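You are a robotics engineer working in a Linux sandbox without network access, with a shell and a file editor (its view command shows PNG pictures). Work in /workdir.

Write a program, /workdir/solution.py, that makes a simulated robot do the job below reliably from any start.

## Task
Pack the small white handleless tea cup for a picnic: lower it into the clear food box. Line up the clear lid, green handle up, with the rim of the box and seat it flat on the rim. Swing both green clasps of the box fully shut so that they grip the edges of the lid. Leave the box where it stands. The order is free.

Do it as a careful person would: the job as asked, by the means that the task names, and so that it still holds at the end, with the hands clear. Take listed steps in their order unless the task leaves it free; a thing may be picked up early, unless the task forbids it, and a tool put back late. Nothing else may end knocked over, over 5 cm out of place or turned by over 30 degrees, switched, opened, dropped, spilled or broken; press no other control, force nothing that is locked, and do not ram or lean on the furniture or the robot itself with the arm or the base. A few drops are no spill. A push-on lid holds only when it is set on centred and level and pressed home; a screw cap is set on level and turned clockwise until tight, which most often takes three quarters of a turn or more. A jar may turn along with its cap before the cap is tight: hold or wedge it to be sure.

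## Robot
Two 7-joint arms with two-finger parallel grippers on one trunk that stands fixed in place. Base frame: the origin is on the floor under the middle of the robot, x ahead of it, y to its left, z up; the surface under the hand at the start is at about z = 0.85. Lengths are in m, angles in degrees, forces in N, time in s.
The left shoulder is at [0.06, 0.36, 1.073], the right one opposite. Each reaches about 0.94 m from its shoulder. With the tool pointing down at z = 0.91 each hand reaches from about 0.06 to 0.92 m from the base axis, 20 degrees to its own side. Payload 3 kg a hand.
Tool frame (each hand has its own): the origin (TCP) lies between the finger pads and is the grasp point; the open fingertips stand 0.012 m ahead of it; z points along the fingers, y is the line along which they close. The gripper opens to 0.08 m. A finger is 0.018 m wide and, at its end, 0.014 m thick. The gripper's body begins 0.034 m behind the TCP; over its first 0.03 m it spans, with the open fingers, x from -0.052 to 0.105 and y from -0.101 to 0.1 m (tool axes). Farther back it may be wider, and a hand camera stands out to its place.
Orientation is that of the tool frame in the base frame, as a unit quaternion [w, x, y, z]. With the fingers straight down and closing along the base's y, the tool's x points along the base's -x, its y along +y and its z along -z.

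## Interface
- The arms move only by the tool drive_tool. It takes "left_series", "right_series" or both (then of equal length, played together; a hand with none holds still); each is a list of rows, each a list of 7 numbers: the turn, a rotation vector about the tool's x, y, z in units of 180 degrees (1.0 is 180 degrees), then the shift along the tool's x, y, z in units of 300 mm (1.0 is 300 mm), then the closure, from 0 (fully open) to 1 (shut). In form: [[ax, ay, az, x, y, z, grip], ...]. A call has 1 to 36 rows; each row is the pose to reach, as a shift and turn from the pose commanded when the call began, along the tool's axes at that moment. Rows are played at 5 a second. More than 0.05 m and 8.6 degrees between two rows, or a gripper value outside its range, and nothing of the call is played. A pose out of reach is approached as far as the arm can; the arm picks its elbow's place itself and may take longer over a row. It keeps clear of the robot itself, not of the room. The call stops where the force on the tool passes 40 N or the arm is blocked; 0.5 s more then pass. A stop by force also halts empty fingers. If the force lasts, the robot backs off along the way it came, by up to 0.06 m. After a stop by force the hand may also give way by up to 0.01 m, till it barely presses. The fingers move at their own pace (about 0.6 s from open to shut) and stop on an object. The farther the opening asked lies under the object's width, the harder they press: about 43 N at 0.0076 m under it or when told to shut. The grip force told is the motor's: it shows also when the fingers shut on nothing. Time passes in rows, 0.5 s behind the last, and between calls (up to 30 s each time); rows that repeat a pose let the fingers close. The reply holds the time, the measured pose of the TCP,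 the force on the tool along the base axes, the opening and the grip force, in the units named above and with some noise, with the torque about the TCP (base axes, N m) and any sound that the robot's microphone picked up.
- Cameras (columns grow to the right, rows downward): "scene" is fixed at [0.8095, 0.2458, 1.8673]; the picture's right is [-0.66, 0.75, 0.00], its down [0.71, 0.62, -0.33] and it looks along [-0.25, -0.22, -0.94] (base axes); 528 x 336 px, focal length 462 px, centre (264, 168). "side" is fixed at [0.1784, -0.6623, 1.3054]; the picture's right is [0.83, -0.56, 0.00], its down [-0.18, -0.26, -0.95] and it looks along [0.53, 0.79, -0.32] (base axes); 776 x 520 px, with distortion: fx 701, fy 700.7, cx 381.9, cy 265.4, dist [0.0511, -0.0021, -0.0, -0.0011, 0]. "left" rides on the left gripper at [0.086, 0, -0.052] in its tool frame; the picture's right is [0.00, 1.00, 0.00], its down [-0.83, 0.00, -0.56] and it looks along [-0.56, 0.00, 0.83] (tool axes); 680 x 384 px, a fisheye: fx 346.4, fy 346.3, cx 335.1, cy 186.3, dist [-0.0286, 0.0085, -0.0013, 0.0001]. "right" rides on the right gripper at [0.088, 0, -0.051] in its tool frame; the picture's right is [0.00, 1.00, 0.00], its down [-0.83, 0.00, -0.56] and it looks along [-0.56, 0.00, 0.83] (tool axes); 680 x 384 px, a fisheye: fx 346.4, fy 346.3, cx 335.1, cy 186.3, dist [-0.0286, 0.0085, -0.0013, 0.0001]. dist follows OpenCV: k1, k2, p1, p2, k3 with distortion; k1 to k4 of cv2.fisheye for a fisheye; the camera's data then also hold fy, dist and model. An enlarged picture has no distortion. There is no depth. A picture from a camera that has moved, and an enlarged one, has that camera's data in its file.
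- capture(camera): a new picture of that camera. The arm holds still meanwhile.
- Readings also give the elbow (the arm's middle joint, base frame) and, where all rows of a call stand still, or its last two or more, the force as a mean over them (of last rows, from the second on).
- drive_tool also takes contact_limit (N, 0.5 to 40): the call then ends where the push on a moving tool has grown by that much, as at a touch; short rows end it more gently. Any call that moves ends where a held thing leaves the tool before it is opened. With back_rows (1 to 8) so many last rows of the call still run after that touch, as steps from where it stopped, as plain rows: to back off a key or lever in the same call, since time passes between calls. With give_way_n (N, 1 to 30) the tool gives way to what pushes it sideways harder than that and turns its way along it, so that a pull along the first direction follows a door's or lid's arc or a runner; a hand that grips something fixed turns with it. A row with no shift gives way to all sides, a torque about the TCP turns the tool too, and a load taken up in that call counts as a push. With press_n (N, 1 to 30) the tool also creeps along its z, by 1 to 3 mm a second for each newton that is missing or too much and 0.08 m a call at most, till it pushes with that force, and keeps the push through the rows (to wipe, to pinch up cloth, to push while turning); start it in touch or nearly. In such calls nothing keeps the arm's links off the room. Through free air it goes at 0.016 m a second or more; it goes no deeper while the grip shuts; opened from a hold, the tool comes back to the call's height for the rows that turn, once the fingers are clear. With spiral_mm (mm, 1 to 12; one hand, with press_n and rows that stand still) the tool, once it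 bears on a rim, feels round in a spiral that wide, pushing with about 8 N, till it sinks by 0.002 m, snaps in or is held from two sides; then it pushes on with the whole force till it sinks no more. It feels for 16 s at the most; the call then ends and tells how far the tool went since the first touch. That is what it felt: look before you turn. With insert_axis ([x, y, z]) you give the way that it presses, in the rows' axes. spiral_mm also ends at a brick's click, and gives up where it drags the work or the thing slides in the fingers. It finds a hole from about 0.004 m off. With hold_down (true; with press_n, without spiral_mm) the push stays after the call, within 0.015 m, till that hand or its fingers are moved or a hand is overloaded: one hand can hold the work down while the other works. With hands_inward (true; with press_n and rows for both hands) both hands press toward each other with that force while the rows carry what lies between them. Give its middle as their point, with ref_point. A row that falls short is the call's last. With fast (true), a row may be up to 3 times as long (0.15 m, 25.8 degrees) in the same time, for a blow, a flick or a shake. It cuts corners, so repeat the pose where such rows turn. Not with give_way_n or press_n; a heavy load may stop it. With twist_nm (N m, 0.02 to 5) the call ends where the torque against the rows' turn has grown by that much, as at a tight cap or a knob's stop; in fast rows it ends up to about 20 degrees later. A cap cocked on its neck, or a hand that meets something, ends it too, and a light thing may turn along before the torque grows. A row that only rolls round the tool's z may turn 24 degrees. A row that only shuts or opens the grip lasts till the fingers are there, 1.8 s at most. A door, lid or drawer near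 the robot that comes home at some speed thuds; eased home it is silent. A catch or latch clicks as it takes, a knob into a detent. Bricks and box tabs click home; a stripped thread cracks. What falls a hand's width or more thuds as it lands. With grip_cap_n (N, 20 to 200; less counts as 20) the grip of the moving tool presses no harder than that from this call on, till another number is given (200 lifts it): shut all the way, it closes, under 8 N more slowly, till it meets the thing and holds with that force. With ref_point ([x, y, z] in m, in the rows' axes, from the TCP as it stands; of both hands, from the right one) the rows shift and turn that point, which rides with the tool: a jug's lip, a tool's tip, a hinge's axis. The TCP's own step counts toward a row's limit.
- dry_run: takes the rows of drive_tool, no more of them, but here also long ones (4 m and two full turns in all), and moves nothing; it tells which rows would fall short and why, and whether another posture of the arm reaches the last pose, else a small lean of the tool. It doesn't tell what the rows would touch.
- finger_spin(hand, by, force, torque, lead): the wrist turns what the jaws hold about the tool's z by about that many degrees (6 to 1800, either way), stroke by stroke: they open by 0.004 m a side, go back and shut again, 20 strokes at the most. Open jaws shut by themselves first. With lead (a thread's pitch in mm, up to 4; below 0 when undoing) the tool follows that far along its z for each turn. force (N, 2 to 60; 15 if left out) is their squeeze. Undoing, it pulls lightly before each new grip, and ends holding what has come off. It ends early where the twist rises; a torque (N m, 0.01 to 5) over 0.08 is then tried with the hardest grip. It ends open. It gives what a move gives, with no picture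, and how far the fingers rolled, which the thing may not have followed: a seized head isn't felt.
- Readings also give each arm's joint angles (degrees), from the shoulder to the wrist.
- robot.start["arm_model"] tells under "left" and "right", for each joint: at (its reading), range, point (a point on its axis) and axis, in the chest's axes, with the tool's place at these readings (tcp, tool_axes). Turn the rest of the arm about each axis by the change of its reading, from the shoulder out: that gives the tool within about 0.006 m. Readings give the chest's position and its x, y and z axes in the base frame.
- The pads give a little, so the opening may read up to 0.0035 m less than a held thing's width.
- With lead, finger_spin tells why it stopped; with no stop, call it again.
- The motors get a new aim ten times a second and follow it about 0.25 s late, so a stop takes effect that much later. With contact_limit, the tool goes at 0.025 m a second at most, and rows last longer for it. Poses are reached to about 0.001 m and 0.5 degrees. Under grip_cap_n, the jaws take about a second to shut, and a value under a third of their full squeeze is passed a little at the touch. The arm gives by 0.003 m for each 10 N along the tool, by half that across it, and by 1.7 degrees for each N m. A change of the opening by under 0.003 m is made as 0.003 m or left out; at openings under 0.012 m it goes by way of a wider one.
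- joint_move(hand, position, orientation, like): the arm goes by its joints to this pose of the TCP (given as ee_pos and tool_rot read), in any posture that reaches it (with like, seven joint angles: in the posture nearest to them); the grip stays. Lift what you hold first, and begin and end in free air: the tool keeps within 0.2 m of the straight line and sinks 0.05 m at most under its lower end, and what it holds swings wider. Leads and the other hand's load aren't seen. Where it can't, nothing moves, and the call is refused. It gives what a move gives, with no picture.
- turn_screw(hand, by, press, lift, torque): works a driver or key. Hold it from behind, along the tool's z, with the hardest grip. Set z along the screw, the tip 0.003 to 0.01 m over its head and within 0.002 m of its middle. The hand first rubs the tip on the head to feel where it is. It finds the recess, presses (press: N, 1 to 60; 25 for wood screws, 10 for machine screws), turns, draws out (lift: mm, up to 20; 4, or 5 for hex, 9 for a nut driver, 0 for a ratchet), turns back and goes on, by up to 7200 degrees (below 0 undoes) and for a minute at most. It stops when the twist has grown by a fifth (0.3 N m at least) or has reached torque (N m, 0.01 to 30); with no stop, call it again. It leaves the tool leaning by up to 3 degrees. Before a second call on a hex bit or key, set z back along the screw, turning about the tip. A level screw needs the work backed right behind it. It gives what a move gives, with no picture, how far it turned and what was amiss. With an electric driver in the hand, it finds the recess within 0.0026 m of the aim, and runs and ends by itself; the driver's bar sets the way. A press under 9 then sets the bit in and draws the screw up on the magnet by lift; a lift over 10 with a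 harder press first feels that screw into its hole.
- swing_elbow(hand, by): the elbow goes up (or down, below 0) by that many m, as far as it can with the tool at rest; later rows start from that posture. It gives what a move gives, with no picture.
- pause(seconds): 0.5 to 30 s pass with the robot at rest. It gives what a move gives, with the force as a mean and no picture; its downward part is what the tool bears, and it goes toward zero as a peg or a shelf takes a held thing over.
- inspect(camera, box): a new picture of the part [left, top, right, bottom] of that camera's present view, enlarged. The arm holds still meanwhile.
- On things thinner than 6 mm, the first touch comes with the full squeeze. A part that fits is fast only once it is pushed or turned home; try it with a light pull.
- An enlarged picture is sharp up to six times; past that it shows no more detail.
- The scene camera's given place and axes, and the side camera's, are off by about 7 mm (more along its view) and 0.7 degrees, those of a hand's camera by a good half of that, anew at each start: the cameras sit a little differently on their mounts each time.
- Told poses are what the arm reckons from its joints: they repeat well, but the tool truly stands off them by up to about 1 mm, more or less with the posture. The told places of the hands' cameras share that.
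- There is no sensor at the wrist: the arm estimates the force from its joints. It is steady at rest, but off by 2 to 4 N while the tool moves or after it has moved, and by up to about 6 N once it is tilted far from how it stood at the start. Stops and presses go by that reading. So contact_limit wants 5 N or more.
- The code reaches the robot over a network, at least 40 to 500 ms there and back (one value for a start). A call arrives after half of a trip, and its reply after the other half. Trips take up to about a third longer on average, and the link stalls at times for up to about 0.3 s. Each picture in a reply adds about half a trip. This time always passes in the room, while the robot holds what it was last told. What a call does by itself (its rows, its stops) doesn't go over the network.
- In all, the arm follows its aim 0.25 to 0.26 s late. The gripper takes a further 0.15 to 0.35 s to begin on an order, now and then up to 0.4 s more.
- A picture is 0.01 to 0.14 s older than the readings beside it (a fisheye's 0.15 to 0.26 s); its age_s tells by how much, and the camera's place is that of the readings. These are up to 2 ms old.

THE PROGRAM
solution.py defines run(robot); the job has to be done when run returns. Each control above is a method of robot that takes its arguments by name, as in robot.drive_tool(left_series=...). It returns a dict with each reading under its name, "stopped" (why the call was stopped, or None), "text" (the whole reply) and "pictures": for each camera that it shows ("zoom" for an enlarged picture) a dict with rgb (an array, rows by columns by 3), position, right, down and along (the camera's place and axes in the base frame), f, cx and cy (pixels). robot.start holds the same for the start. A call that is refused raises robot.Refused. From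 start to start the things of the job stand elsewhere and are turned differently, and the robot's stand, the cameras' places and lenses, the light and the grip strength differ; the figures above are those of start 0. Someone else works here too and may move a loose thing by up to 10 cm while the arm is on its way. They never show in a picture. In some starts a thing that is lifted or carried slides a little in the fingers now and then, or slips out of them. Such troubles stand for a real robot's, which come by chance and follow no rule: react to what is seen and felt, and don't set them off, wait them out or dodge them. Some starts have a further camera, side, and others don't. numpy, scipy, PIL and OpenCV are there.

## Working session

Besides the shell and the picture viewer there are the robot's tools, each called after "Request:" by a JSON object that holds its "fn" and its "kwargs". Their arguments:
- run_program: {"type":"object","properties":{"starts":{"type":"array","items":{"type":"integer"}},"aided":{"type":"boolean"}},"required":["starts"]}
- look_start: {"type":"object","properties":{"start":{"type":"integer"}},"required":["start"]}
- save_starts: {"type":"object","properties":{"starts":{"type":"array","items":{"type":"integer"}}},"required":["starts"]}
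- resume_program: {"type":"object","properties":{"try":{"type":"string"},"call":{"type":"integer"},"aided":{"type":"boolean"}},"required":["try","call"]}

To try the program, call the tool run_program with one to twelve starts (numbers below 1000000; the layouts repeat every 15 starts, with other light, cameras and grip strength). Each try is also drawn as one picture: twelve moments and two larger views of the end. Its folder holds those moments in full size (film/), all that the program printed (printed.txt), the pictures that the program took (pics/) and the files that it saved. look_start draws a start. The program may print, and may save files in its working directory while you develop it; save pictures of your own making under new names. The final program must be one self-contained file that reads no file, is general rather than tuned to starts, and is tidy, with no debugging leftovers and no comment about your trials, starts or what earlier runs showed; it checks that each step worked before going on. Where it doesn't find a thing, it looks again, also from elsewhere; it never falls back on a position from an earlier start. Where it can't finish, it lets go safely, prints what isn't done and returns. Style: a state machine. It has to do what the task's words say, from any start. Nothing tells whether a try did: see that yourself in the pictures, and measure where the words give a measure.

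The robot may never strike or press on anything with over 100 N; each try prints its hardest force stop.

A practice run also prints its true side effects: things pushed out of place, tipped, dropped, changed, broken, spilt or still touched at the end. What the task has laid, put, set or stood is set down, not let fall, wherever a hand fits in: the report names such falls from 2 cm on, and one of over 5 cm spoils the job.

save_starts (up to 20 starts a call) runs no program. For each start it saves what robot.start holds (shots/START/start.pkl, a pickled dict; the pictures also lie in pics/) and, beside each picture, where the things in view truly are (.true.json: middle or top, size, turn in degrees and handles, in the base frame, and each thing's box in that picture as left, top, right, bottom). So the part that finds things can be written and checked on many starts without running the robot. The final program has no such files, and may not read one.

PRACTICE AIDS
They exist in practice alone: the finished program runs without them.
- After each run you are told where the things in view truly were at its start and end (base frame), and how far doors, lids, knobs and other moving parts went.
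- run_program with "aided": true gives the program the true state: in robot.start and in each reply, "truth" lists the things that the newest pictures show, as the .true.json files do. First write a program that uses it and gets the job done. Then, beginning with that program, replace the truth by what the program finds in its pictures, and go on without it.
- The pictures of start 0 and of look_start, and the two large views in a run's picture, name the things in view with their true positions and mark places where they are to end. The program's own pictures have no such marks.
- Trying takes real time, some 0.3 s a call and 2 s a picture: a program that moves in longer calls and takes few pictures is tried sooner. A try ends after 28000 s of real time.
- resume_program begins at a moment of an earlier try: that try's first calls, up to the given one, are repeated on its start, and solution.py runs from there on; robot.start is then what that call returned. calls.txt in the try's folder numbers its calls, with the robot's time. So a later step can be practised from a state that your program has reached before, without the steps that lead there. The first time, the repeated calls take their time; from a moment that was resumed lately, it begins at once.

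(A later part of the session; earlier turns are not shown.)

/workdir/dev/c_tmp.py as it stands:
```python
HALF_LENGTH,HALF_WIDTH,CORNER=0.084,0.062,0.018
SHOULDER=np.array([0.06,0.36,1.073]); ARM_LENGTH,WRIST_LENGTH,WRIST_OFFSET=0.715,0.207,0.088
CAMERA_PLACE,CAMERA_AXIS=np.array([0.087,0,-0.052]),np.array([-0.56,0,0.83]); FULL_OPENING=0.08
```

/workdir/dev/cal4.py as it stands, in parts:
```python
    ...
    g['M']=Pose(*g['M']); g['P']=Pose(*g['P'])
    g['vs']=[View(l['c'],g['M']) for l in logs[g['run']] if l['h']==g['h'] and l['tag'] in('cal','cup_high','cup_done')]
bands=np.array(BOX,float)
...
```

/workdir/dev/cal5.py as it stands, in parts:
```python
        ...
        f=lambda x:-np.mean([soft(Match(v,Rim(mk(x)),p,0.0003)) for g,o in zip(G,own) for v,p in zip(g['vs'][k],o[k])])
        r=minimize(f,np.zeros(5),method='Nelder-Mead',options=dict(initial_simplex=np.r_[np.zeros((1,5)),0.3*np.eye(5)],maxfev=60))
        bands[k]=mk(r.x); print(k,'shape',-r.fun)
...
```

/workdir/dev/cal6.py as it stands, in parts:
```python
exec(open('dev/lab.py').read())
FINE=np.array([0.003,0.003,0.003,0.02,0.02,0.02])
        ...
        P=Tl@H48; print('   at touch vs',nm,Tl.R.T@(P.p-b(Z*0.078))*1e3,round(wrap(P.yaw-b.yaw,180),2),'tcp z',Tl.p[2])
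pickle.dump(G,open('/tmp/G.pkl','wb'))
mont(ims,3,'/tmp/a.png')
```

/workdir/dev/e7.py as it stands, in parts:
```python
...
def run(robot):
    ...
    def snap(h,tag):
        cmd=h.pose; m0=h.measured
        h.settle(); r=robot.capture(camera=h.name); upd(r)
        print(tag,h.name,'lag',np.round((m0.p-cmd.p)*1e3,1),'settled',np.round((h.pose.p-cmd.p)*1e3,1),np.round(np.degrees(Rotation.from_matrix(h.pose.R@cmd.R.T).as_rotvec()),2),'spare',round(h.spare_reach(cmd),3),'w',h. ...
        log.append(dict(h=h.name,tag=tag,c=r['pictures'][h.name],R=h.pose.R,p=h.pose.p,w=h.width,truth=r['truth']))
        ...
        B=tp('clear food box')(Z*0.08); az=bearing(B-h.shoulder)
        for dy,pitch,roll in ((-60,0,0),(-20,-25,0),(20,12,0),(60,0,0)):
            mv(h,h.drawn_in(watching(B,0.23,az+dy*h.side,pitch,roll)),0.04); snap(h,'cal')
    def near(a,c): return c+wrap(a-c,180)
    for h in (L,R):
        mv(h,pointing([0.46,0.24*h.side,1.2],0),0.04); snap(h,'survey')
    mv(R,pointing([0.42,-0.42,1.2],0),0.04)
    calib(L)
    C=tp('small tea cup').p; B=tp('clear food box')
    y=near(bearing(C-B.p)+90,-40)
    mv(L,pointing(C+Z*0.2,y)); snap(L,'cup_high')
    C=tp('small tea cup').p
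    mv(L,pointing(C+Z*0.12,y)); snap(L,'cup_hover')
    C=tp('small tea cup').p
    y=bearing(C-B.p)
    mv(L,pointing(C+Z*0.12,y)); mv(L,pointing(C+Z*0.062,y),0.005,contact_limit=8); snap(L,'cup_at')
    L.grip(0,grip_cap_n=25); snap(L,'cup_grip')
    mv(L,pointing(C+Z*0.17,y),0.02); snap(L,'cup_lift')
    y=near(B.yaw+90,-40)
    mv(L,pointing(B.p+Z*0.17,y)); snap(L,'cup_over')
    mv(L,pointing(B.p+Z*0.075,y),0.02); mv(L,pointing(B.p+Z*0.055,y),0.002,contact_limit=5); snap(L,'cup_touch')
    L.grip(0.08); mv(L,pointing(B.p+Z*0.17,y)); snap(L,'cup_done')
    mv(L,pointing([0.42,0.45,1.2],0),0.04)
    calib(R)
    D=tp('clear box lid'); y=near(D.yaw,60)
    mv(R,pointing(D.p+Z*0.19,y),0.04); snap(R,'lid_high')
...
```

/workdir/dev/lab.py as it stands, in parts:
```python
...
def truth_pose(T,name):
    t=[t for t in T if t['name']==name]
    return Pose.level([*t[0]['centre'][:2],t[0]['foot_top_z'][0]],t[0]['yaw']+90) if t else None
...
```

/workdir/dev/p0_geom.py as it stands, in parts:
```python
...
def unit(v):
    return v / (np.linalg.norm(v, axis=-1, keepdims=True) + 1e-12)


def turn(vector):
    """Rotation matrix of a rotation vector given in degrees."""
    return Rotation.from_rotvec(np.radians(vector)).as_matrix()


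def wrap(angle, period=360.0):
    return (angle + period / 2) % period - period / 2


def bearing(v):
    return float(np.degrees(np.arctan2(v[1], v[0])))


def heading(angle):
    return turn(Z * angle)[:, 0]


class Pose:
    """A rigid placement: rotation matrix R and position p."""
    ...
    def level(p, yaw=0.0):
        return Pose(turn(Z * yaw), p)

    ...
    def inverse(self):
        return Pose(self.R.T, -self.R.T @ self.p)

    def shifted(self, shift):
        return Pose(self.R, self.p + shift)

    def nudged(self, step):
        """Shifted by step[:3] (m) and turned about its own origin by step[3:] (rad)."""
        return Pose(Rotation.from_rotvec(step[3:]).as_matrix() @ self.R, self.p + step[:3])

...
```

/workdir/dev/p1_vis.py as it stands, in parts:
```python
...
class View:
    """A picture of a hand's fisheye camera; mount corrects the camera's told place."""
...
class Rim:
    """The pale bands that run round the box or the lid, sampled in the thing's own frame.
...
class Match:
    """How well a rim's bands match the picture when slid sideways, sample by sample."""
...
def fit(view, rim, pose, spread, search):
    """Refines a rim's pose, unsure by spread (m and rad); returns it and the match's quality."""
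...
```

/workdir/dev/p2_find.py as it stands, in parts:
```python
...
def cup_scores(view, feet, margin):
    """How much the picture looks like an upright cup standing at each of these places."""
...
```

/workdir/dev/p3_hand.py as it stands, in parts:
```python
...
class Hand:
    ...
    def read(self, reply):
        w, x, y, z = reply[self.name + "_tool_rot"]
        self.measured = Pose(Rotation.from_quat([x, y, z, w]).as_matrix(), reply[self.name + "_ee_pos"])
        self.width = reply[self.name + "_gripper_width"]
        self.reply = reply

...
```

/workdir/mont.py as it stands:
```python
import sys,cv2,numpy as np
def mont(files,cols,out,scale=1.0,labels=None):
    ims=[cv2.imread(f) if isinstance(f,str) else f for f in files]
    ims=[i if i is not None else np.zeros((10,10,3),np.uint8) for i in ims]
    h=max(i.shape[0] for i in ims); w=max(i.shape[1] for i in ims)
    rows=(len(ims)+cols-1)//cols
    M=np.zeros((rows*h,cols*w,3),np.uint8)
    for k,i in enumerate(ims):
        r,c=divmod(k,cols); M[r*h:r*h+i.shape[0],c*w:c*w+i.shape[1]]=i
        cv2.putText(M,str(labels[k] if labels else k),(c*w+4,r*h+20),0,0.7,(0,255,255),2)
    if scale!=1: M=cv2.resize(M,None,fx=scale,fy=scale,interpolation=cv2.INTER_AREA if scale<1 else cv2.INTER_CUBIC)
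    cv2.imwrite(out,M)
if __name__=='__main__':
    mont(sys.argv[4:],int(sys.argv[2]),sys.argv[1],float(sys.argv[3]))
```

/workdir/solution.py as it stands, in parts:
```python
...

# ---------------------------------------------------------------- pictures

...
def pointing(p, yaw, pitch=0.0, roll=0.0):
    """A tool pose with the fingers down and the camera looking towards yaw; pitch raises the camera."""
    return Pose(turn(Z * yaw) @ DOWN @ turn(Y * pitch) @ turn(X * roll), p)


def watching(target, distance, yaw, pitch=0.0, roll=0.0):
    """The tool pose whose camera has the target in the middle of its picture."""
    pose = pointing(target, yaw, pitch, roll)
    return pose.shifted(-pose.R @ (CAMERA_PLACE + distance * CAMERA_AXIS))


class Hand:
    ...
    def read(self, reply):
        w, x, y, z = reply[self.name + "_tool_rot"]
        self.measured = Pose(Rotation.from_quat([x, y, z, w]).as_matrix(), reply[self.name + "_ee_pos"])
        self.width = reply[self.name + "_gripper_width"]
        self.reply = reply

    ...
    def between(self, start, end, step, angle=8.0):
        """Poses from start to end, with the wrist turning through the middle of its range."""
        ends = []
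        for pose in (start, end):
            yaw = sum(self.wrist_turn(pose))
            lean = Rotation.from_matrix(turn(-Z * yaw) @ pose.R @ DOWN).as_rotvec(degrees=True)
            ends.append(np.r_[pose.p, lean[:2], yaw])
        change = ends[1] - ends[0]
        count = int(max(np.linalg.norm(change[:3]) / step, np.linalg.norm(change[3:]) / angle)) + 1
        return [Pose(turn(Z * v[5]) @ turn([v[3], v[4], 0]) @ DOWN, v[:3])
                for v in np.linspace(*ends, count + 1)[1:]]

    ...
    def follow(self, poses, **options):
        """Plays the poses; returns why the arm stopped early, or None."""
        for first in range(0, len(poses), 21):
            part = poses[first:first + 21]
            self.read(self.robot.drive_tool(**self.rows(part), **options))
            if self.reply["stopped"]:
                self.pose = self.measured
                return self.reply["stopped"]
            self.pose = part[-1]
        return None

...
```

View /tmp/a.png

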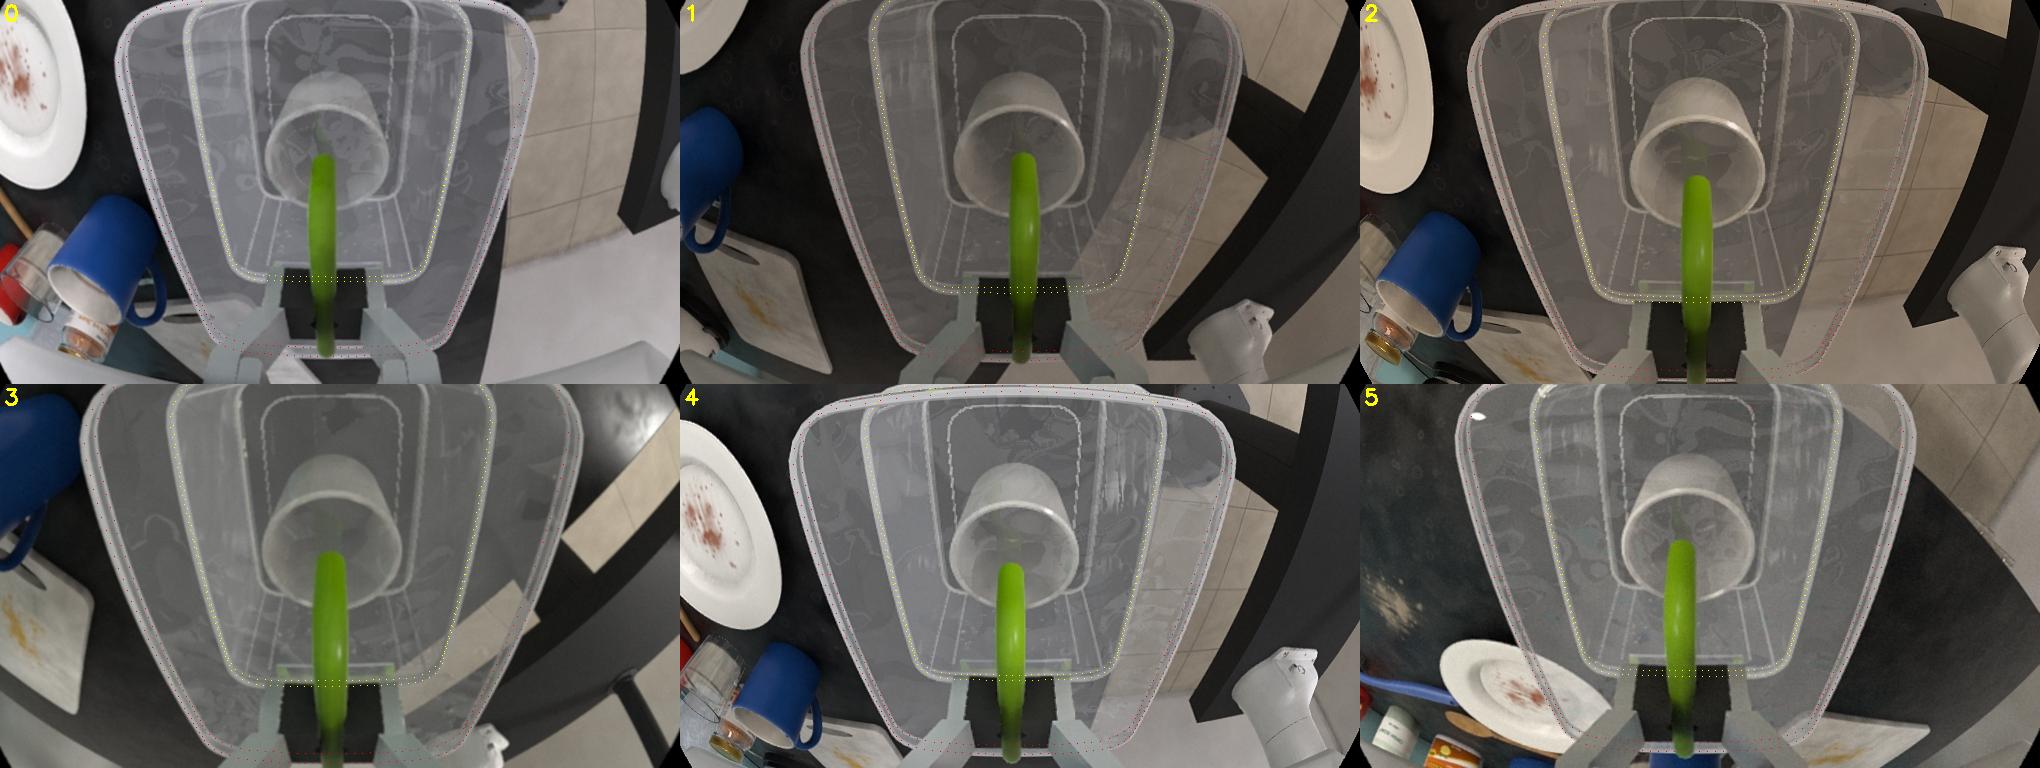

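```bash
cd /workdir; cat > dev/cal7.py <<'E'
exec(open('dev/lab.py').read())
from scipy.optimize import minimize
FLAT=np.array([0.005,0.005,0.001,0.002,0.002,0.03])
def rv(R): return np.degrees(Rotation.from_matrix(R).as_rotvec())
G=pickle.load(open('/tmp/G.pkl','rb'))
items=[];cups=[]
for g in G:
    for l in pickle.load(open(g['run'],'rb')):
        M,B=[Pose(*x) for x in g[l['h']]]
        if l['tag']=='closed': items.append((l,View(l['c'],M),B))
        if l['tag'] in('cup_high','cup_hover','cup_done','cup_at','cup_lift'): cups.append((l,View(l['c'],M),truth_pose(l['truth'],'small tea cup')))
bands=np.array([(0.0011,0.085,0.0013,1),(0.0026,0.0825,0.0018,0.8),(0.0,0.0788,0.0008,0.9),(0.0009,0.077,0.0014,0.7)])
def rep(bands):
    rim=Rim(0.019,bands); out=[]
    for l,v,B in items:
        P,q=fit(v,rim,B,FLAT,0.008); out.append(np.r_[q,l['R'].T@(P.p-B.p)*1e3,rv(P.R@B.R.T)])
    out=np.array(out); print(out.mean(0),out.std(0),out.min(0),out.max(0)); return out
rep(bands); rep(bands[[0,2]]); rep(bands[[0,1,2]])
def soft(m): return np.mean(m.curves[m.seen].max(axis=1)**3)
def mk(x):
    b=bands.copy(); b[:,2]+=x[:4]*1e-3; b[1:,3]+=x[4:]*0.3; return b
r=minimize(lambda x:-np.mean([soft(Match(v,Rim(0.019,mk(x)),B,0.001)) for l,v,B in items]),np.zeros(7),method='Nelder-Mead',options=dict(initial_simplex=np.r_[np.zeros((1,7)),0.3*np.eye(7)],maxfev=120))
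print(mk(r.x)*1e3,r.fun); print(rep(mk(r.x)))
CUP_HEIGHT,CUP_RADIUS=0.07,0.031
g=np.arange(-0.006,0.0061,0.0005); off=np.stack(np.meshgrid(g,g,[0]),-1).reshape(-1,3)
for CUP_RADIUS,CUP_FOOT in ((0.031,(0.026,0.002)),(0.031,(0.028,0.002)),(0.031,(0.03,0.002)),(0.031,(0.031,0.002)),(0.031,(0.031,0.005)),(0.030,(0.03,0.002)),(0.032,(0.03,0.002))):
    out={}
    for l,v,T in cups:
        a,b=cup_scores(v,T.p+off,0.0008); k=np.argmax(a+0.5*b)
        out.setdefault(l['tag'],[]).append(np.r_[a[k],b[k],l['R'].T@off[k]*1e3])
    print(CUP_RADIUS,CUP_FOOT)
    for t,o in out.items(): print('  ',t,np.mean(o,0),np.std(o,0))
E
python3 dev/cal7.py
```

```text
[ 0.75 -0.24  0.14  0.6  -0.   -0.01 -0.18] [0.04 0.61 0.56 0.33 0.05 0.03 0.16] [ 0.68 -1.53 -0.81  0.06 -0.12 -0.08 -0.59] [0.83 0.97 1.43 1.24 0.09 0.03 0.03]
[ 0.66 -0.34  0.17  0.66  0.01 -0.01 -0.2 ] [0.05 0.74 0.66 0.39 0.03 0.03 0.18] [ 0.55 -1.95 -0.97 -0.12 -0.06 -0.09 -0.61] [0.73 1.08 1.63 1.24 0.07 0.05 0.  ]
[ 0.75 -0.3   0.12  0.6  -0.02 -0.01 -0.18] [0.04 0.67 0.55 0.34 0.1  0.04 0.16] [ 0.68 -1.73 -0.81 -0.03 -0.45 -0.1  -0.58] [0.82 0.95 1.43 1.23 0.1  0.07 0.03]
[[   1.1    85.      1.58 1000.  ]
 [   2.6    82.5     2.19  764.57]
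 [   0.     78.8     1.07  862.16]
 [   0.9    77.      1.63  481.45]] -0.536673912386959
[ 0.79 -0.52  0.15  1.02 -0.01 -0.06 -0.19] [0.03 0.76 0.6  0.39 0.12 0.13 0.18] [ 0.73 -2.15 -0.89  0.41 -0.53 -0.6  -0.59] [0.85 1.13 1.5  1.68 0.1  0.03 0.05]
[[ 0.85 -1.08  0.22  1.37  0.05 -0.03 -0.15]
 [ 0.81 -0.12  0.53  0.61  0.01  0.01 -0.14]
 [ 0.79 -0.2  -0.22  1.01 -0.09  0.02 -0.1 ]
 [ 0.81  0.23  0.31  0.64  0.01 -0.04 -0.1 ]
 [ 0.81 -1.4  -0.82  1.65  0.1   0.03 -0.28]
 [ 0.84 -0.64 -0.15  0.71  0.07  0.   -0.3 ]
 [ 0.78 -0.54  0.58  0.84 -0.09 -0.03 -0.2 ]
 [ 0.76 -0.38  0.09  0.65  0.03  0.03 -0.27]
 [ 0.81 -2.15 -0.89  1.59  0.09 -0.02 -0.05]
 [ 0.81 -1.51  0.72  0.41 -0.04 -0.1  -0.1 ]
 [ 0.74  0.25  1.5   1.62 -0.08 -0.01  0.05]
 [ 0.73 -1.18  0.87  0.76  0.01 -0.05 -0.01]
 [ 0.81 -0.7  -0.64  1.68 -0.01  0.02 -0.16]
 [ 0.82 -0.5  -0.66  0.69  0.02 -0.21 -0.16]
 [ 0.78 -1.62  0.35  0.97 -0.53 -0.04 -0.11]
 [ 0.77  1.13  1.16  1.35  0.01 -0.6  -0.  ]
 [ 0.82 -1.11 -0.47  1.23  0.05 -0.   -0.57]
 [ 0.83 -0.16 -0.04  0.43 -0.02 -0.06 -0.5 ]
 [ 0.75 -0.54 -0.04  1.52 -0.04 -0.   -0.48]
 [ 0.76  0.04 -0.08  0.72  0.02 -0.09 -0.59]
 [ 0.83 -0.95  0.83  1.12  0.01 -0.04 -0.1 ]
 [ 0.76  0.85  0.12  0.77  0.08 -0.02 -0.09]
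 [ 0.83 -0.26  0.4   1.05  0.04 -0.3  -0.1 ]
 [ 0.73  0.11  0.04  1.2   0.08  0.02 -0.07]]
0.031 (0.026, 0.002)
   cup_high [ 0.71  0.18  0.34 -0.7   0.  ] [0.02 0.06 0.81 1.02 0.  ]
   cup_hover [ 0.64  0.2   0.79 -0.72 -0.  ] [0.2  0.12 1.24 1.14 0.  ]
   cup_at [0.43 0.17 2.23 0.04 0.  ] [0.16 0.23 1.4  0.49 0.01]
   cup_lift [ 0.48  0.02  2.79 -0.12 -0.  ] [0.08 0.14 1.35 0.94 0.01]
   cup_done [ 0.58  0.15  1.1   0.08 -0.  ] [0.07 0.09 1.78 1.17 0.01]
0.031 (0.028, 0.002)
   cup_high [ 0.96  0.17  0.43 -0.63 -0.  ] [0.03 0.06 0.52 0.99 0.  ]
   cup_hover [ 0.87  0.19  0.66 -0.54 -0.  ] [0.15 0.11 0.8  1.37 0.  ]
   cup_at [ 0.51  0.41  0.79 -0.1   0.  ] [0.19 0.08 1.17 0.5  0.01]
   cup_lift [ 0.56  0.32  0.78 -0.12 -0.  ] [0.08 0.1  1.3  0.78 0.  ]
   cup_done [ 0.76  0.21  0.28  0.02 -0.  ] [0.05 0.06 1.37 1.14 0.  ]
0.031 (0.03, 0.002)
   cup_high [ 0.97  0.06 -0.92 -0.5   0.  ] [0.02 0.07 0.4  1.06 0.  ]
   cup_hover [ 0.74  0.05 -0.92 -0.58 -0.  ] [0.13 0.1  0.78 0.97 0.  ]
   cup_at [ 0.46  0.31 -0.64 -0.17 -0.  ] [0.18 0.13 1.09 0.62 0.  ]
   cup_lift [ 0.52  0.21 -0.84  0.02 -0.  ] [0.06 0.15 0.83 0.9  0.  ]
   cup_done [ 0.64  0.15 -0.77  0.11 -0.  ] [0.05 0.09 1.11 1.19 0.01]
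0.031 (0.031, 0.002)
   cup_high [ 0.79  0.03 -1.37 -0.58  0.  ] [0.09 0.11 0.95 1.13 0.01]
   cup_hover [ 0.54  0.17 -0.18 -0.85 -0.  ] [0.04 0.11 1.84 0.94 0.  ]
   cup_at [ 0.41  0.11 -1.85 -0.15 -0.  ] [0.16 0.21 1.7  0.58 0.01]
   cup_lift [ 0.47  0.11 -2.26 -0.15 -0.  ] [0.03 0.11 1.04 0.9  0.01]
   cup_done [ 0.51  0.12 -1.62  0.11 -0.  ] [0.03 0.12 1.69 1.31 0.01]
0.031 (0.031, 0.005)
   cup_high [ 0.9   0.01 -1.3  -0.52  0.  ] [0.04 0.04 0.48 1.12 0.  ]
   cup_hover [ 0.65  0.11 -0.13 -0.65 -0.  ] [0.14 0.1  1.55 1.04 0.  ]
   cup_at [ 0.38  0.34 -0.34 -0.06 -0.  ] [0.16 0.12 1.27 0.55 0.  ]
   cup_lift [ 0.41  0.32 -0.14 -0.01 -0.  ] [0.09 0.1  1.53 0.77 0.  ]
   cup_done [ 0.56  0.15 -0.91  0.11 -0.  ] [0.07 0.1  1.4  1.2  0.01]
0.03 (0.03, 0.002)
   cup_high [ 0.86  0.52 -1.05 -0.79  0.  ] [0.03 0.09 0.59 1.1  0.  ]
   cup_hover [ 0.75  0.37 -0.92 -0.71 -0.  ] [0.16 0.16 0.61 1.08 0.  ]
   cup_at [ 0.41  0.18 -0.82 -0.3  -0.  ] [0.19 0.12 1.3  0.53 0.  ]
   cup_lift [ 0.46  0.18 -0.8   0.19 -0.  ] [0.05 0.06 1.07 0.92 0.  ]
   cup_done [ 0.64  0.53 -0.86 -0.02 -0.  ] [0.04 0.07 1.26 1.21 0.01]
0.032 (0.03, 0.002)
   cup_high [ 0.74 -0.42 -0.91 -0.14  0.  ] [0.1  0.08 0.23 1.1  0.  ]
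   cup_hover [ 0.51 -0.01 -1.91 -0.23 -0.  ] [0.04 0.1  0.28 0.96 0.  ]
   cup_at [ 0.39  0.19 -0.97 -0.08 -0.  ] [0.12 0.06 1.27 0.88 0.  ]
   cup_lift [ 0.37  0.25 -1.03 -0.85 -0.  ] [0.04 0.1  1.29 0.75 0.  ]
   cup_done [ 0.47  0.01 -2.3   0.6  -0.01] [0.03 0.13 0.96 1.38 0.01]
```

```bash
cd /workdir; mkdir -p src; cat > src/a_head.py <<'E'
"""Packs the tea cup into the food box, seats the lid on it and shuts both clasps.

Everything is found in the pictures of the two hand cameras, which are first calibrated on the box.
Lengths are in m and angles in degrees. The frames of box and lid stand on their foot, x lengthwise.
"""
import itertools

import cv2
import numpy as np
from scipy.optimize import least_squares
from scipy.spatial.transform import Rotation

X, Y, Z = np.eye(3)

# The robot
SHOULDER = np.array([0.06, 0.36, 1.073])
ARM_LENGTH, WRIST_LENGTH, WRIST_OFFSET = 0.715, 0.207, 0.088
CAMERA_PLACE, CAMERA_AXIS = np.array([0.087, 0, -0.052]), np.array([-0.56, 0, 0.83])
FULL_OPENING = 0.08

# The counter and the things on it
COUNTER = 0.85
TALLEST = 0.11                      # what else stands near the work is no taller
TRAVEL = COUNTER + 0.17
CUP_RADIUS, CUP_FOOT_RADIUS, CUP_HEIGHT = 0.0305, 0.029, 0.07
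HALF_LENGTH, HALF_WIDTH = 0.084, 0.062
BOX_FLOOR, BOX_HEIGHT = 0.004, 0.083
SEAT = 0.078                        # height of the seated lid's foot
HANDLE_HEIGHT = 0.035
HINGE = np.array([0.0865, 0, 0.066])
HEEL = np.array([0.003, 0, 0.0238])  # a shut clasp's outer corner, from its hinge
CLASP_SECTION = np.array([HEEL, [-0.008, 0, 0.0247], [-0.003, 0, 0.011], [0.003, 0, 0.011]])
CLASP_OPEN, CLASP_SHUT = 100.0, 8.0
E
sed -n '/^# ---.* geometry/,$p' dev/p0_geom.py | sed '1i\\n' > src/b_geom.py
cat > src/c_vis.py <<'E'


# ---------------------------------------------------------------- pictures

class View:
    """A picture of a hand's fisheye camera; mount corrects the camera's told place."""

    def __init__(self, picture, mount):
        axes = np.c_[picture["right"], picture["down"], picture["along"]]
        self.told = Pose(Rotation.from_matrix(axes).as_matrix(), picture["position"])
        self.pose = self.told @ mount
        self.focal = np.array([picture["f"], picture.get("fy", picture["f"])])
        self.centre = np.array([picture["cx"], picture["cy"]]) - 0.5
        self.dist = picture["dist"]
        rgb = picture["rgb"].astype(np.float32)
        smooth = cv2.GaussianBlur(rgb, (0, 0), 0.8)
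        red, green, blue = cv2.split(smooth)
        pale = cv2.GaussianBlur(rgb.min(axis=2), (0, 0), 0.7)
        white = max(np.percentile(pale, 99), 60.0)
        self.pale = pale / white
        self.lime = (np.clip(((green - blue) / (green + 10) - 0.25) / 0.3, 0, 1)
                     * np.clip((green / (red + 5) - 1.0) / 0.12, 0, 1))
        # The dark, grey counter; the lower third is left out for the dark finger pads.
        bare = (smooth.max(axis=2) < 0.4 * white) & (np.ptp(smooth, axis=2) < 0.1 * white)
        bare[2 * len(bare) // 3:] = False
        self.bare = cv2.erode(bare.astype(np.float32), np.ones((5, 5)))

    def project(self, points):
        q = self.pose.inverse()(points)
        r = np.hypot(q[..., 0], q[..., 1]) + 1e-12
        angle = np.minimum(np.arctan2(r, q[..., 2]), 1.6)
        bent = angle * np.polyval([*self.dist[::-1], 1.0], angle ** 2)
        return self.centre + self.focal * q[..., :2] * (bent / r)[..., None]

    def sample(self, image, points):
        """The image's values at a table of points; NaN outside the picture."""
        return cv2.remap(image, self.project(points).astype(np.float32), None, cv2.INTER_LINEAR,
                         borderMode=cv2.BORDER_CONSTANT, borderValue=np.nan)


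class Shape:
    """The pale bands that run round the box or the lid, and points on its green parts.

    Each band is (inset from the lid's edge, height, half width, brightness).
    """

    def __init__(self, corner, bands, green):
        inset, height, self.radii, self.gains = np.array(bands).T
        inner = np.array([HALF_LENGTH - corner, HALF_WIDTH - corner, 0])
        centres = [inner * [sx, sy, 0] for sx, sy in ((1, 1), (-1, 1), (-1, -1), (1, -1))]
        track = []
        for k, centre in enumerate(centres):
            count = int(np.linalg.norm(centre - centres[k - 1]) / 0.004)
            track += [(p, heading(90 * k)) for p in np.linspace(centres[k - 1], centre, count + 1)]
            track += [(centre, heading(90 * k + a)) for a in (15, 30, 45, 60, 75)]
        self.points = np.array([p + np.outer(corner - inset, out) + np.outer(height, Z) for p, out in track])
        self.tangents = np.array([np.cross(Z, out) for _, out in track])
        self.green = np.array(green)


ACROSS = np.linspace(-0.028, 0.028, 9)
BOX = Shape(0.0198, [(0.0026, 0.0825, 0.0018, 1), (0.0009, 0.077, 0.0014, 0.67)],
            [[end * 0.11, t, 0.063] for end in (1, -1) for t in ACROSS])
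LID = Shape(0.0188, [(0.0011, 0.007, 0.0013, 1), (0, 0.0008, 0.0008, 0.82)],
            [[t, 0, HANDLE_HEIGHT] for t in ACROSS])
COVERED_BOX = Shape(0.019, [(0.0011, 0.085, 0.0013, 1), (0.0026, 0.0825, 0.0018, 0.8),
                            (0, 0.0788, 0.0008, 0.9), (0.0009, 0.077, 0.0014, 0.7)],
                    LID.green + Z * SEAT)

# How unsure a pose is, as shifts (m) and turns (rad)
UNCALIBRATED = np.array([0.015, 0.015, 0.015, 0.02, 0.02, 0.04])
STANDING = np.array([0.008, 0.008, 0.001, 0.003, 0.003, 0.05])
LOOSE = np.array([0.006, 0.006, 0.006, 0.07, 0.07, 0.05])


class Match:
    """How well a shape's bands match the picture when slid sideways, sample by sample."""

    def __init__(self, view, shape, pose, search):
        bands = pose(shape.points) - view.pose.p
        ray, tangent = bands[:, 0], shape.tangents @ pose.R.T
        depth = np.linalg.norm(ray, axis=1)
        side = unit(np.cross(tangent, ray))
        scale = depth[:, None] / np.einsum("nbk,nk->nb", bands, unit(ray))
        offsets = np.einsum("nbk,nk->nb", bands, side) * scale
        pixel = depth / view.focal[0]
        step = max(0.4 * np.median(pixel), 1e-4)
        margin = shape.radii.max() + 3 * pixel[:, None]
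        span = int((np.abs(offsets) + margin).max() / step) + 1
        slack = int(search / step) + 2
        grid = np.arange(-span, span + 1) * step
        blur = (1.3 * pixel + 1e-4)[:, None, None]
        inside = (shape.radii * scale)[..., None] - np.abs(grid - offsets[..., None])
        template = unit(np.diff((shape.gains[:, None] * (1 + np.tanh(inside / blur))).max(axis=1)))
        window = ((grid[1:] > offsets.min(axis=1, keepdims=True) - margin)
                  & (grid[1:] < offsets.max(axis=1, keepdims=True) + margin))

        line = np.arange(-span - slack, span + slack + 1) * step
        across = view.pose.p + ray[:, None] + side[:, None] * line[:, None]
        slope = np.diff(np.mean([view.sample(view.pale, across + tangent[:, None] * t)
                                 for t in np.linspace(-0.0016, 0.0016, 5)], axis=0))
        windows = np.lib.stride_tricks.sliding_window_view(slope, 2 * span, axis=1)
        self.seen = ~(np.isnan(windows[:, slack]) & window).any(axis=1)
        windows = np.nan_to_num(windows)
        overlap = np.einsum("nsk,nk->ns", windows, template)
        energy = np.einsum("nsk,nk->ns", windows ** 2, window.astype(float))
        faint = (0.03 ** 2 * step / pixel)[:, None]
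        self.curves = np.clip(overlap / np.sqrt(energy + faint), 0, None) * self.seen[:, None]
        self.step, self.slack, self.lengthwise = step, slack, np.abs(shape.tangents[:, 0]) > 0.9
        self.lever = np.c_[side, np.cross(view.pose.p + ray - pose.p, side)]

        best = np.argmax(overlap * self.curves, axis=1)
        strength = self.curves[np.arange(len(best)), best]
        self.found = rows = np.flatnonzero((best > 0) & (best < 2 * slack) & (strength > 0.5))
        before, peak, after = (overlap[rows, best[rows] + k] for k in (-1, 0, 1))
        fine = np.clip(0.5 * (after - before) / np.maximum(2 * peak - before - after, 1e-9), -1, 1)
        self.shift = (best[rows] - slack + fine) * step
        self.local = shape.points[rows, 0]
        self.normals = unit(np.cross(tangent[rows], ray[rows] + side[rows] * self.shift[:, None])) @ view.pose.R
        self.weights = strength[rows] ** 2 / pixel[rows]

    def quality(self):
        """The mean match, from 0 to 1, of the long sides or of the ends, whichever is worse."""
        return min(self.curves[part, self.slack].sum() / max(self.seen[part].sum(), part.sum() / 2)
                   for part in (self.lengthwise, ~self.lengthwise))

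    def consensus(self, spread):
        """The step of the pose that most samples agree on, out of steps that fit a few each."""
        steps = np.zeros((1, 6))
        if len(self.found):
            picks = np.random.default_rng(0).integers(len(self.found), size=(1500, 7))
            a = self.lever[self.found][picks] * spread
            at = a.transpose(0, 2, 1)
            solved = np.linalg.solve(at @ a + 0.0005 ** 2 * np.eye(6), at @ self.shift[picks, None])[..., 0]
            steps = np.r_[steps, solved[np.abs(solved).max(axis=1) < 2.5] * spread]
        index = np.clip(np.rint(steps @ self.lever.T / self.step).astype(int) + self.slack, 0, 2 * self.slack)
        return steps[np.argmax(self.curves[np.arange(len(self.curves)), index].sum(axis=1))]

    def misfit(self, camera, pose):
        """How far, in pixels, the matched samples lie from where this camera would see them."""
        return np.sum(camera.inverse()(pose(self.local)) * self.normals, axis=1) * self.weights


def fit(view, shape, pose, spread):
    """The shape's pose in the picture, near a pose that is unsure by spread; None if it is not there."""
    start = pose #D
    for search in (1.6 * spread[0], 0.8 * spread[0]):
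        pose = pose.nudged(Match(view, shape, pose, search).consensus(spread))
    for search in (0.0015, 0.001):
        match = Match(view, shape, pose, search)
        step = least_squares(lambda x: np.r_[match.misfit(view.pose, pose.nudged(x * spread)), x],
                             np.zeros(6), loss="cauchy", f_scale=0.6).x
        pose = pose.nudged(step * spread)
    DBG("   fit", NAMES(shape), "q %.2f" % Match(view, shape, pose, 0.0).quality(), "green %.2f" % np.nan_to_num(view.sample(view.lime, pose(shape.green[None]))).mean(), pose.p * 1e3, "yaw %.2f tilt %.2f" % (pose.yaw, pose.tilt), "moved", (pose.p - start.p) * 1e3) #D
    return pose if Match(view, shape, pose, 0.0).quality() > 0.35 else None


CELL = 0.0025
CELLS = np.stack(np.meshgrid(np.arange(0.3, 1.05, CELL), np.arange(-0.65, 0.65, CELL), [0.0],
                             indexing="ij"), axis=-1)[:, :, 0]


def gather(overhead, offsets):
    """For every cell of a picture from above, the mean of the cells at these offsets from it."""
    steps = np.rint(offsets[:, :2] / CELL).astype(int)
    edge = np.abs(steps).max()
    padded, (rows, columns) = np.pad(overhead, edge), overhead.shape
    return sum(padded[i:i + rows, j:j + columns] for i, j in steps + edge) / len(steps)


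def spot(view, shape, foot, spread):
    """Searches the whole picture for the shape standing at this height; its pose or None."""
    pale, lime = (np.nan_to_num(view.sample(image, CELLS + Z * (foot + height))) for image, height in
                  ((view.pale, shape.points[0, 0, 2]), (view.lime, shape.green[0, 2])))
    pale, lime = cv2.GaussianBlur(pale, (0, 0), 1.2), cv2.dilate(lime, np.ones((3, 3)))
    xx, xy, yy = (cv2.Sobel(pale, -1, *order) for order in ((0, 2), (1, 1), (2, 0)))
    best, pose = 0.35, None
    for yaw in range(0, 180, 3):
        frame = Pose.level(Z * foot, yaw)
        score = 0.1 + gather(lime, frame(shape.green))
        for axis in (0, 1):
            nx, ny, _ = frame.R[:, 1 - axis]
            ridge = np.clip(-(nx * nx * xx + 2 * nx * ny * xy + ny * ny * yy) / 0.08, 0, 1)
            sides = shape.points[np.abs(shape.tangents[:, axis]) > 0.99, 0]
            score *= np.sqrt(gather(ridge, frame(sides[::4])))
        cell = np.unravel_index(np.argmax(score), score.shape)
        if score[cell] > best:
            best, pose = score[cell], frame.shifted(CELLS[cell])
    DBG("   spot", NAMES(shape), "%.2f" % best) #D
    return pose and fit(view, shape, pose, spread)


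def shows_handle(view, lid):
    return lid is not None and np.nan_to_num(view.sample(view.lime, lid(LID.green[None]))).mean() > 0.7


def cup_scores(view, feet, margin):
    """How much the picture looks like an upright white cup standing at each of these places."""
    outward = turn(np.outer(np.arange(0, 360, 9), Z))[:, :, 0]
    rim = feet[:, None] + Z * CUP_HEIGHT + outward * CUP_RADIUS
    base = feet[:, None] + Z * 0.002 + outward * CUP_FOOT_RADIUS
    extent = [np.sum((ring - view.pose.p) * outward, axis=2) / (view.pose.p[2] - ring[..., 2])
              for ring in (rim, base)]
    outline = np.where((extent[0] > extent[1])[..., None], rim, base)

    def contrast(bright, dark, full):
        a, b = view.sample(view.pale, bright), view.sample(view.pale, dark)
        return np.nan_to_num(np.clip((a - b) / (a + b + 0.1) / full, -1, 1)).mean(axis=1)

    lip = rim - outward * 0.0011
    return (contrast(outline - outward * margin, outline + outward * margin, 0.4)
            + 0.5 * contrast(lip, lip - outward * 1.5 * margin, 0.15))


def spot_cup(view, foot, near=None, within=0.0):
    """The foot of the cup standing at this height, anywhere or near a place; None if it is not seen."""
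    feet = CELLS[::2, ::2].reshape(-1, 3) + Z * foot
    if near is not None:
        feet = feet[np.linalg.norm((feet - near)[:, :2], axis=1) < within]
    if not len(feet):
        return None
    scores = np.concatenate([cup_scores(view, feet[k:k + 8000], 0.004) for k in range(0, len(feet), 8000)])
    DBG("   cup %.2f" % scores.max(), feet[np.argmax(scores)] * 1e3) #D
    if scores.max() < 0.75:
        return None
    fine = np.linspace(-0.004, 0.004, 17)
    feet = feet[np.argmax(scores)] + np.array(list(itertools.product(fine, fine, [0.0])))
    return feet[np.argmax(cup_scores(view, feet, 0.0012))]


def hinge_frame(box, end):
    """The frame of the clasp at this end (0 or 180) of the box: x outward, y along the hinge."""
    return box @ Pose.level(np.zeros(3), end) @ Pose.level(HINGE)


def clasp_angle(view, hinge):
    """How far a clasp stands open, from where its bar lies across the line of sight; None if unseen."""
    eye = hinge.inverse()(view.pose.p) * [1, 0, 1]
    across, distance = unit(np.cross(eye, Y)), np.linalg.norm(eye)
    offsets = np.linspace(-0.036, 0.036, 241)
    strip = offsets[:, None, None] * across + np.linspace(-0.008, 0.008, 9)[:, None] * Y
    green = np.nan_to_num(view.sample(view.lime, hinge(strip))).mean(axis=1)
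    angles = np.arange(-6.0, 151.0)
    corners = CLASP_SECTION @ turn(np.outer(angles, -Y))
    ends = corners @ across * distance / (distance - corners @ unit(eye))
    covered = (offsets > ends.min(axis=1, keepdims=True)) & (offsets < ends.max(axis=1, keepdims=True))
    agreement = 2 * (covered @ green) / (covered.sum(axis=1) + green.sum())
    DBG("   clasp", angles[np.argmax(agreement)], "%.2f" % agreement.max()) #D
    return angles[np.argmax(agreement)] if agreement.max() > 0.5 else None


def calibrate(views, poses):
    """The camera's mount and the box's level pose that best explain several views of the box."""
    start = Pose.level(poses[-1].p * [1, 1, 0] + Z * COUNTER, poses[-1].yaw)
    poses = [p @ Pose.level(np.zeros(3), 180 * round((start.yaw - p.yaw) / 180)) for p in poses]

    def unpack(x):
        return Pose.level(np.zeros(3)).nudged(x[:6]), start.nudged(np.r_[x[6:9], 0, 0, x[9]])

    def misfit(x):
        mount, box = unpack(x)
        return np.concatenate([m.misfit(v.told @ mount, box) for v, m in zip(views, matches)] + [x / 0.05])

    x = np.zeros(10)
    for loss in ("soft_l1", "cauchy", "cauchy"):
        matches = [Match(view, BOX, pose, 0.0015) for view, pose in zip(views, poses)]
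        x = least_squares(misfit, x, loss=loss, f_scale=0.7, x_scale=0.001).x
        mount, box = unpack(x)
        poses = [box] * len(views)
        for view in views:
            view.pose = view.told @ mount
    return mount, box, min(Match(view, BOX, box, 0.0).quality() for view in views)
E
cat > src/d_hand.py <<'E'


# ---------------------------------------------------------------- hands

DOWN = np.diag([-1.0, 1.0, -1.0])


class Setback(Exception):
    """A step did not work out; the message says what was seen or felt."""


def pointing(p, yaw, pitch=0.0, roll=0.0):
    """A tool pose with the fingers down and the camera looking towards yaw; pitch raises the camera."""
    return Pose(turn(Z * yaw) @ DOWN @ turn(Y * pitch) @ turn(X * roll), p)


def watching(target, distance, yaw, pitch=0.0):
    """The tool pose whose camera has the target in the middle of its picture."""
    pose = pointing(target, yaw, pitch)
    return pose.shifted(-pose.R @ (CAMERA_PLACE + distance * CAMERA_AXIS))


def underside(opening):
    """Points just outside the underside of the gripper, in the tool frame."""
    def patch(xs, ys, z):
        spans = (np.linspace(a, b, int(abs(b - a) / 0.009) + 2) for a, b in (xs, ys))
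        return list(itertools.product(*spans, [z]))

    points = patch((-0.036, 0.036), (-0.106, 0.106), -0.031) + patch((-0.058, -0.04), (-0.06, 0.06), -0.036)
    points += patch((0.05, 0.111), (-0.025, 0.025), -0.03)
    for side, (z, thickness) in itertools.product((1, -1), ((0.014, 0.02), (-0.012, 0.032))):
        points += patch((-0.013, 0.013), (side * (opening / 2 + 0.004), side * (opening / 2 + thickness)), z)
    return np.array(points)


class Hand:
    def __init__(self, robot, name):
        self.robot, self.name = robot, name
        self.side = 1 if name == "left" else -1
        self.shoulder = SHOULDER * [1, self.side, 1]
        self.rest = pointing([0.42, 0.45 * self.side, 1.2], 0)
        self.mount = Pose.level(np.zeros(3))
        self.calibrated = False
        self.read(robot.start)
        self.pose, self.opening = self.measured, self.width

    def read(self, reply):
        w, x, y, z = reply[self.name + "_tool_rot"]
        self.measured = Pose(Rotation.from_quat([x, y, z, w]).as_matrix(), reply[self.name + "_ee_pos"])
        self.width = reply[self.name + "_gripper_width"]
        self.clicked = "click" in str(reply.get("heard"))
        if reply.get("heard"): DBG("   heard", reply["heard"]) #D
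        self.reply = reply #D

    def settle(self):
        """Waits till the arm is still; the next move then starts from where it truly is."""
        self.read(self.robot.pause(seconds=0.5))
        self.pose = self.measured

    def look(self):
        self.settle()
        return View(CAPTURE(self), self.mount) #D
        return View(self.robot.capture(camera=self.name)["pictures"][self.name], self.mount)

    def wrist_turn(self, pose):
        """How far the wrist is turned from the middle of its range, and that middle as a yaw."""
        middle = bearing(pose.p - self.shoulder) - 45 * self.side
        _, _, z, w = Rotation.from_matrix(pose.R @ DOWN).as_quat()
        return wrap(np.degrees(2 * np.arctan2(z, w)) - middle), middle

    def spare_reach(self, pose):
        wrist = pose(-Z * WRIST_LENGTH) - self.shoulder
        along = wrist @ pose.R[:, 2]
        return ARM_LENGTH - np.hypot(along, np.sqrt(wrist @ wrist - along ** 2) - WRIST_OFFSET)

    def strain(self, poses):
        """A cost that grows towards the end of the arm's reach and of the wrist's range."""
        reach = min(self.spare_reach(pose) for pose in poses)
        twist = max(abs(self.wrist_turn(pose)[0]) for pose in poses)
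        if reach < 0.003 or twist > 155:
            return np.inf
        return 3 * max(0.0, 1 - reach / 0.04) ** 2 + 2 * (twist / 155) ** 6

    def drawn_in(self, pose):
        """The pose, moved level towards the shoulder as far as needed to be in reach."""
        inward = unit((self.shoulder - pose.p) * [1, 1, 0])
        for _ in range(100):
            if self.spare_reach(pose) > 0.008:
                break
            pose = pose.shifted(0.003 * inward)
        return pose

    def between(self, start, end, step, angle=8.0):
        """Poses from start to end, with the wrist turning through the middle of its range."""
        ends = []
        for pose in (start, end):
            yaw = sum(self.wrist_turn(pose))
            lean = Rotation.from_matrix(turn(-Z * yaw) @ pose.R @ DOWN).as_rotvec(degrees=True)
            ends.append(np.r_[pose.p, lean[:2], yaw])
        change = ends[1] - ends[0]
        count = int(max(np.linalg.norm(change[:3]) / step, np.linalg.norm(change[3:]) / angle)) + 1
        return [Pose(turn(Z * v[5]) @ turn([v[3], v[4], 0]) @ DOWN, v[:3])
                for v in np.linspace(*ends, count + 1)[1:]]

    def rows(self, poses):
        steps = [self.pose.inverse() @ pose for pose in poses]
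        closure = float(np.clip(1 - self.opening / FULL_OPENING, 0, 1))
        return {self.name + "_series": [[*(Rotation.from_matrix(s.R).as_rotvec() / np.pi).tolist(),
                                         *(s.p / 0.3).tolist(), closure] for s in steps]}

    def can_reach(self, poses):
        path = []
        for start, end in zip([self.pose, *poses], poses):
            path += self.between(start, end, 0.3, 70.0)
        text = self.robot.dry_run(**self.rows(path))["text"]
        if "fall short" in text: DBG("   dry", text) #D
        return "fall short" not in text

    def follow(self, poses, **options):
        """Plays the poses; returns why the arm stopped early, or None."""
        for first in range(0, len(poses), 21):
            part = poses[first:first + 21]
            reply = self.robot.drive_tool(**self.rows(part), **options)
            self.read(reply)
            self.pose = self.measured if reply["stopped"] else part[-1]
            if reply["stopped"]:
                DBG("   stop", reply["stopped"][:110], self.measured.p * 1e3, reply[self.name + "_ft_force"]) #D
                return reply["stopped"]
        if np.linalg.norm(self.pose.p - self.measured.p) > 0.004: DBG("   SHORT", (self.measured.p - self.pose.p) * 1e3, reply["text"][-300:]) #D
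        return None

    def move(self, pose, step=0.03, **options):
        stopped = self.follow(self.between(self.pose, pose, step), **options)
        if stopped:
            raise Setback(stopped)

    def touch(self, pose, step, force):
        """Moves towards the pose; tells whether something was met on the way."""
        return self.follow(self.between(self.pose, pose, step), contact_limit=force) is not None

    def raised(self, pose):
        return self.drawn_in(pose.shifted(Z * max(0.0, TRAVEL - pose.p[2])))

    def rise(self):
        if self.pose.p[2] < TRAVEL - 0.01:
            self.move(self.raised(self.pose), 0.02)

    def travel(self, pose):
        """Goes to the pose over the top of all that stands on the counter."""
        self.rise()
        self.move(self.raised(pose))
        if pose.p[2] < TRAVEL:
            self.move(pose, 0.02)

    def grip(self, opening, **options):
        self.opening = opening
        self.follow([self.pose], **options)
E
cat > src/e_job.py <<'E'


# ---------------------------------------------------------------- the job

LOOKOUTS = [(0.46, 0.24, 0), (0.6, 0.2, -50), (0.5, 0.42, 10), (0.62, 0.28, 0), (0.66, 0.3, -110)]  # left hand
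CALIBRATION_VIEWS = [(60, 0), (20, 12), (-20, -25), (-60, 0)]   # yaw and pitch
SEATING_SHIFTS = [(0, 0), (0, 0), (1, 0), (-1, 0), (0, 1), (0, -1), (1, 1), (-1, -1), (1, -1), (-1, 1)]  # mm
CUP_WIDTHS, HANDLE_WIDTHS = (0.054, 0.066), (0.003, 0.01)
HANDLE_OPENING, STROKE_OPENING = 0.04, 0.05


def stroke(hinge, tilt, camera_inboard, finger, roll, angles):
    """Tool poses that carry the side of one finger along the arc of a clasp's heel.

    The finger bears a little harder as it rises, so that it lifts the clasp by friction.
    """
    facing = 1 if camera_inboard else -1
    tool = pointing(np.zeros(3), 90 - 90 * facing, tilt * facing, roll)
    contact = tool([0.009 * facing, finger * (STROKE_OPENING / 2 + 0.005), 0.005])
    poses = []
    for angle in angles:
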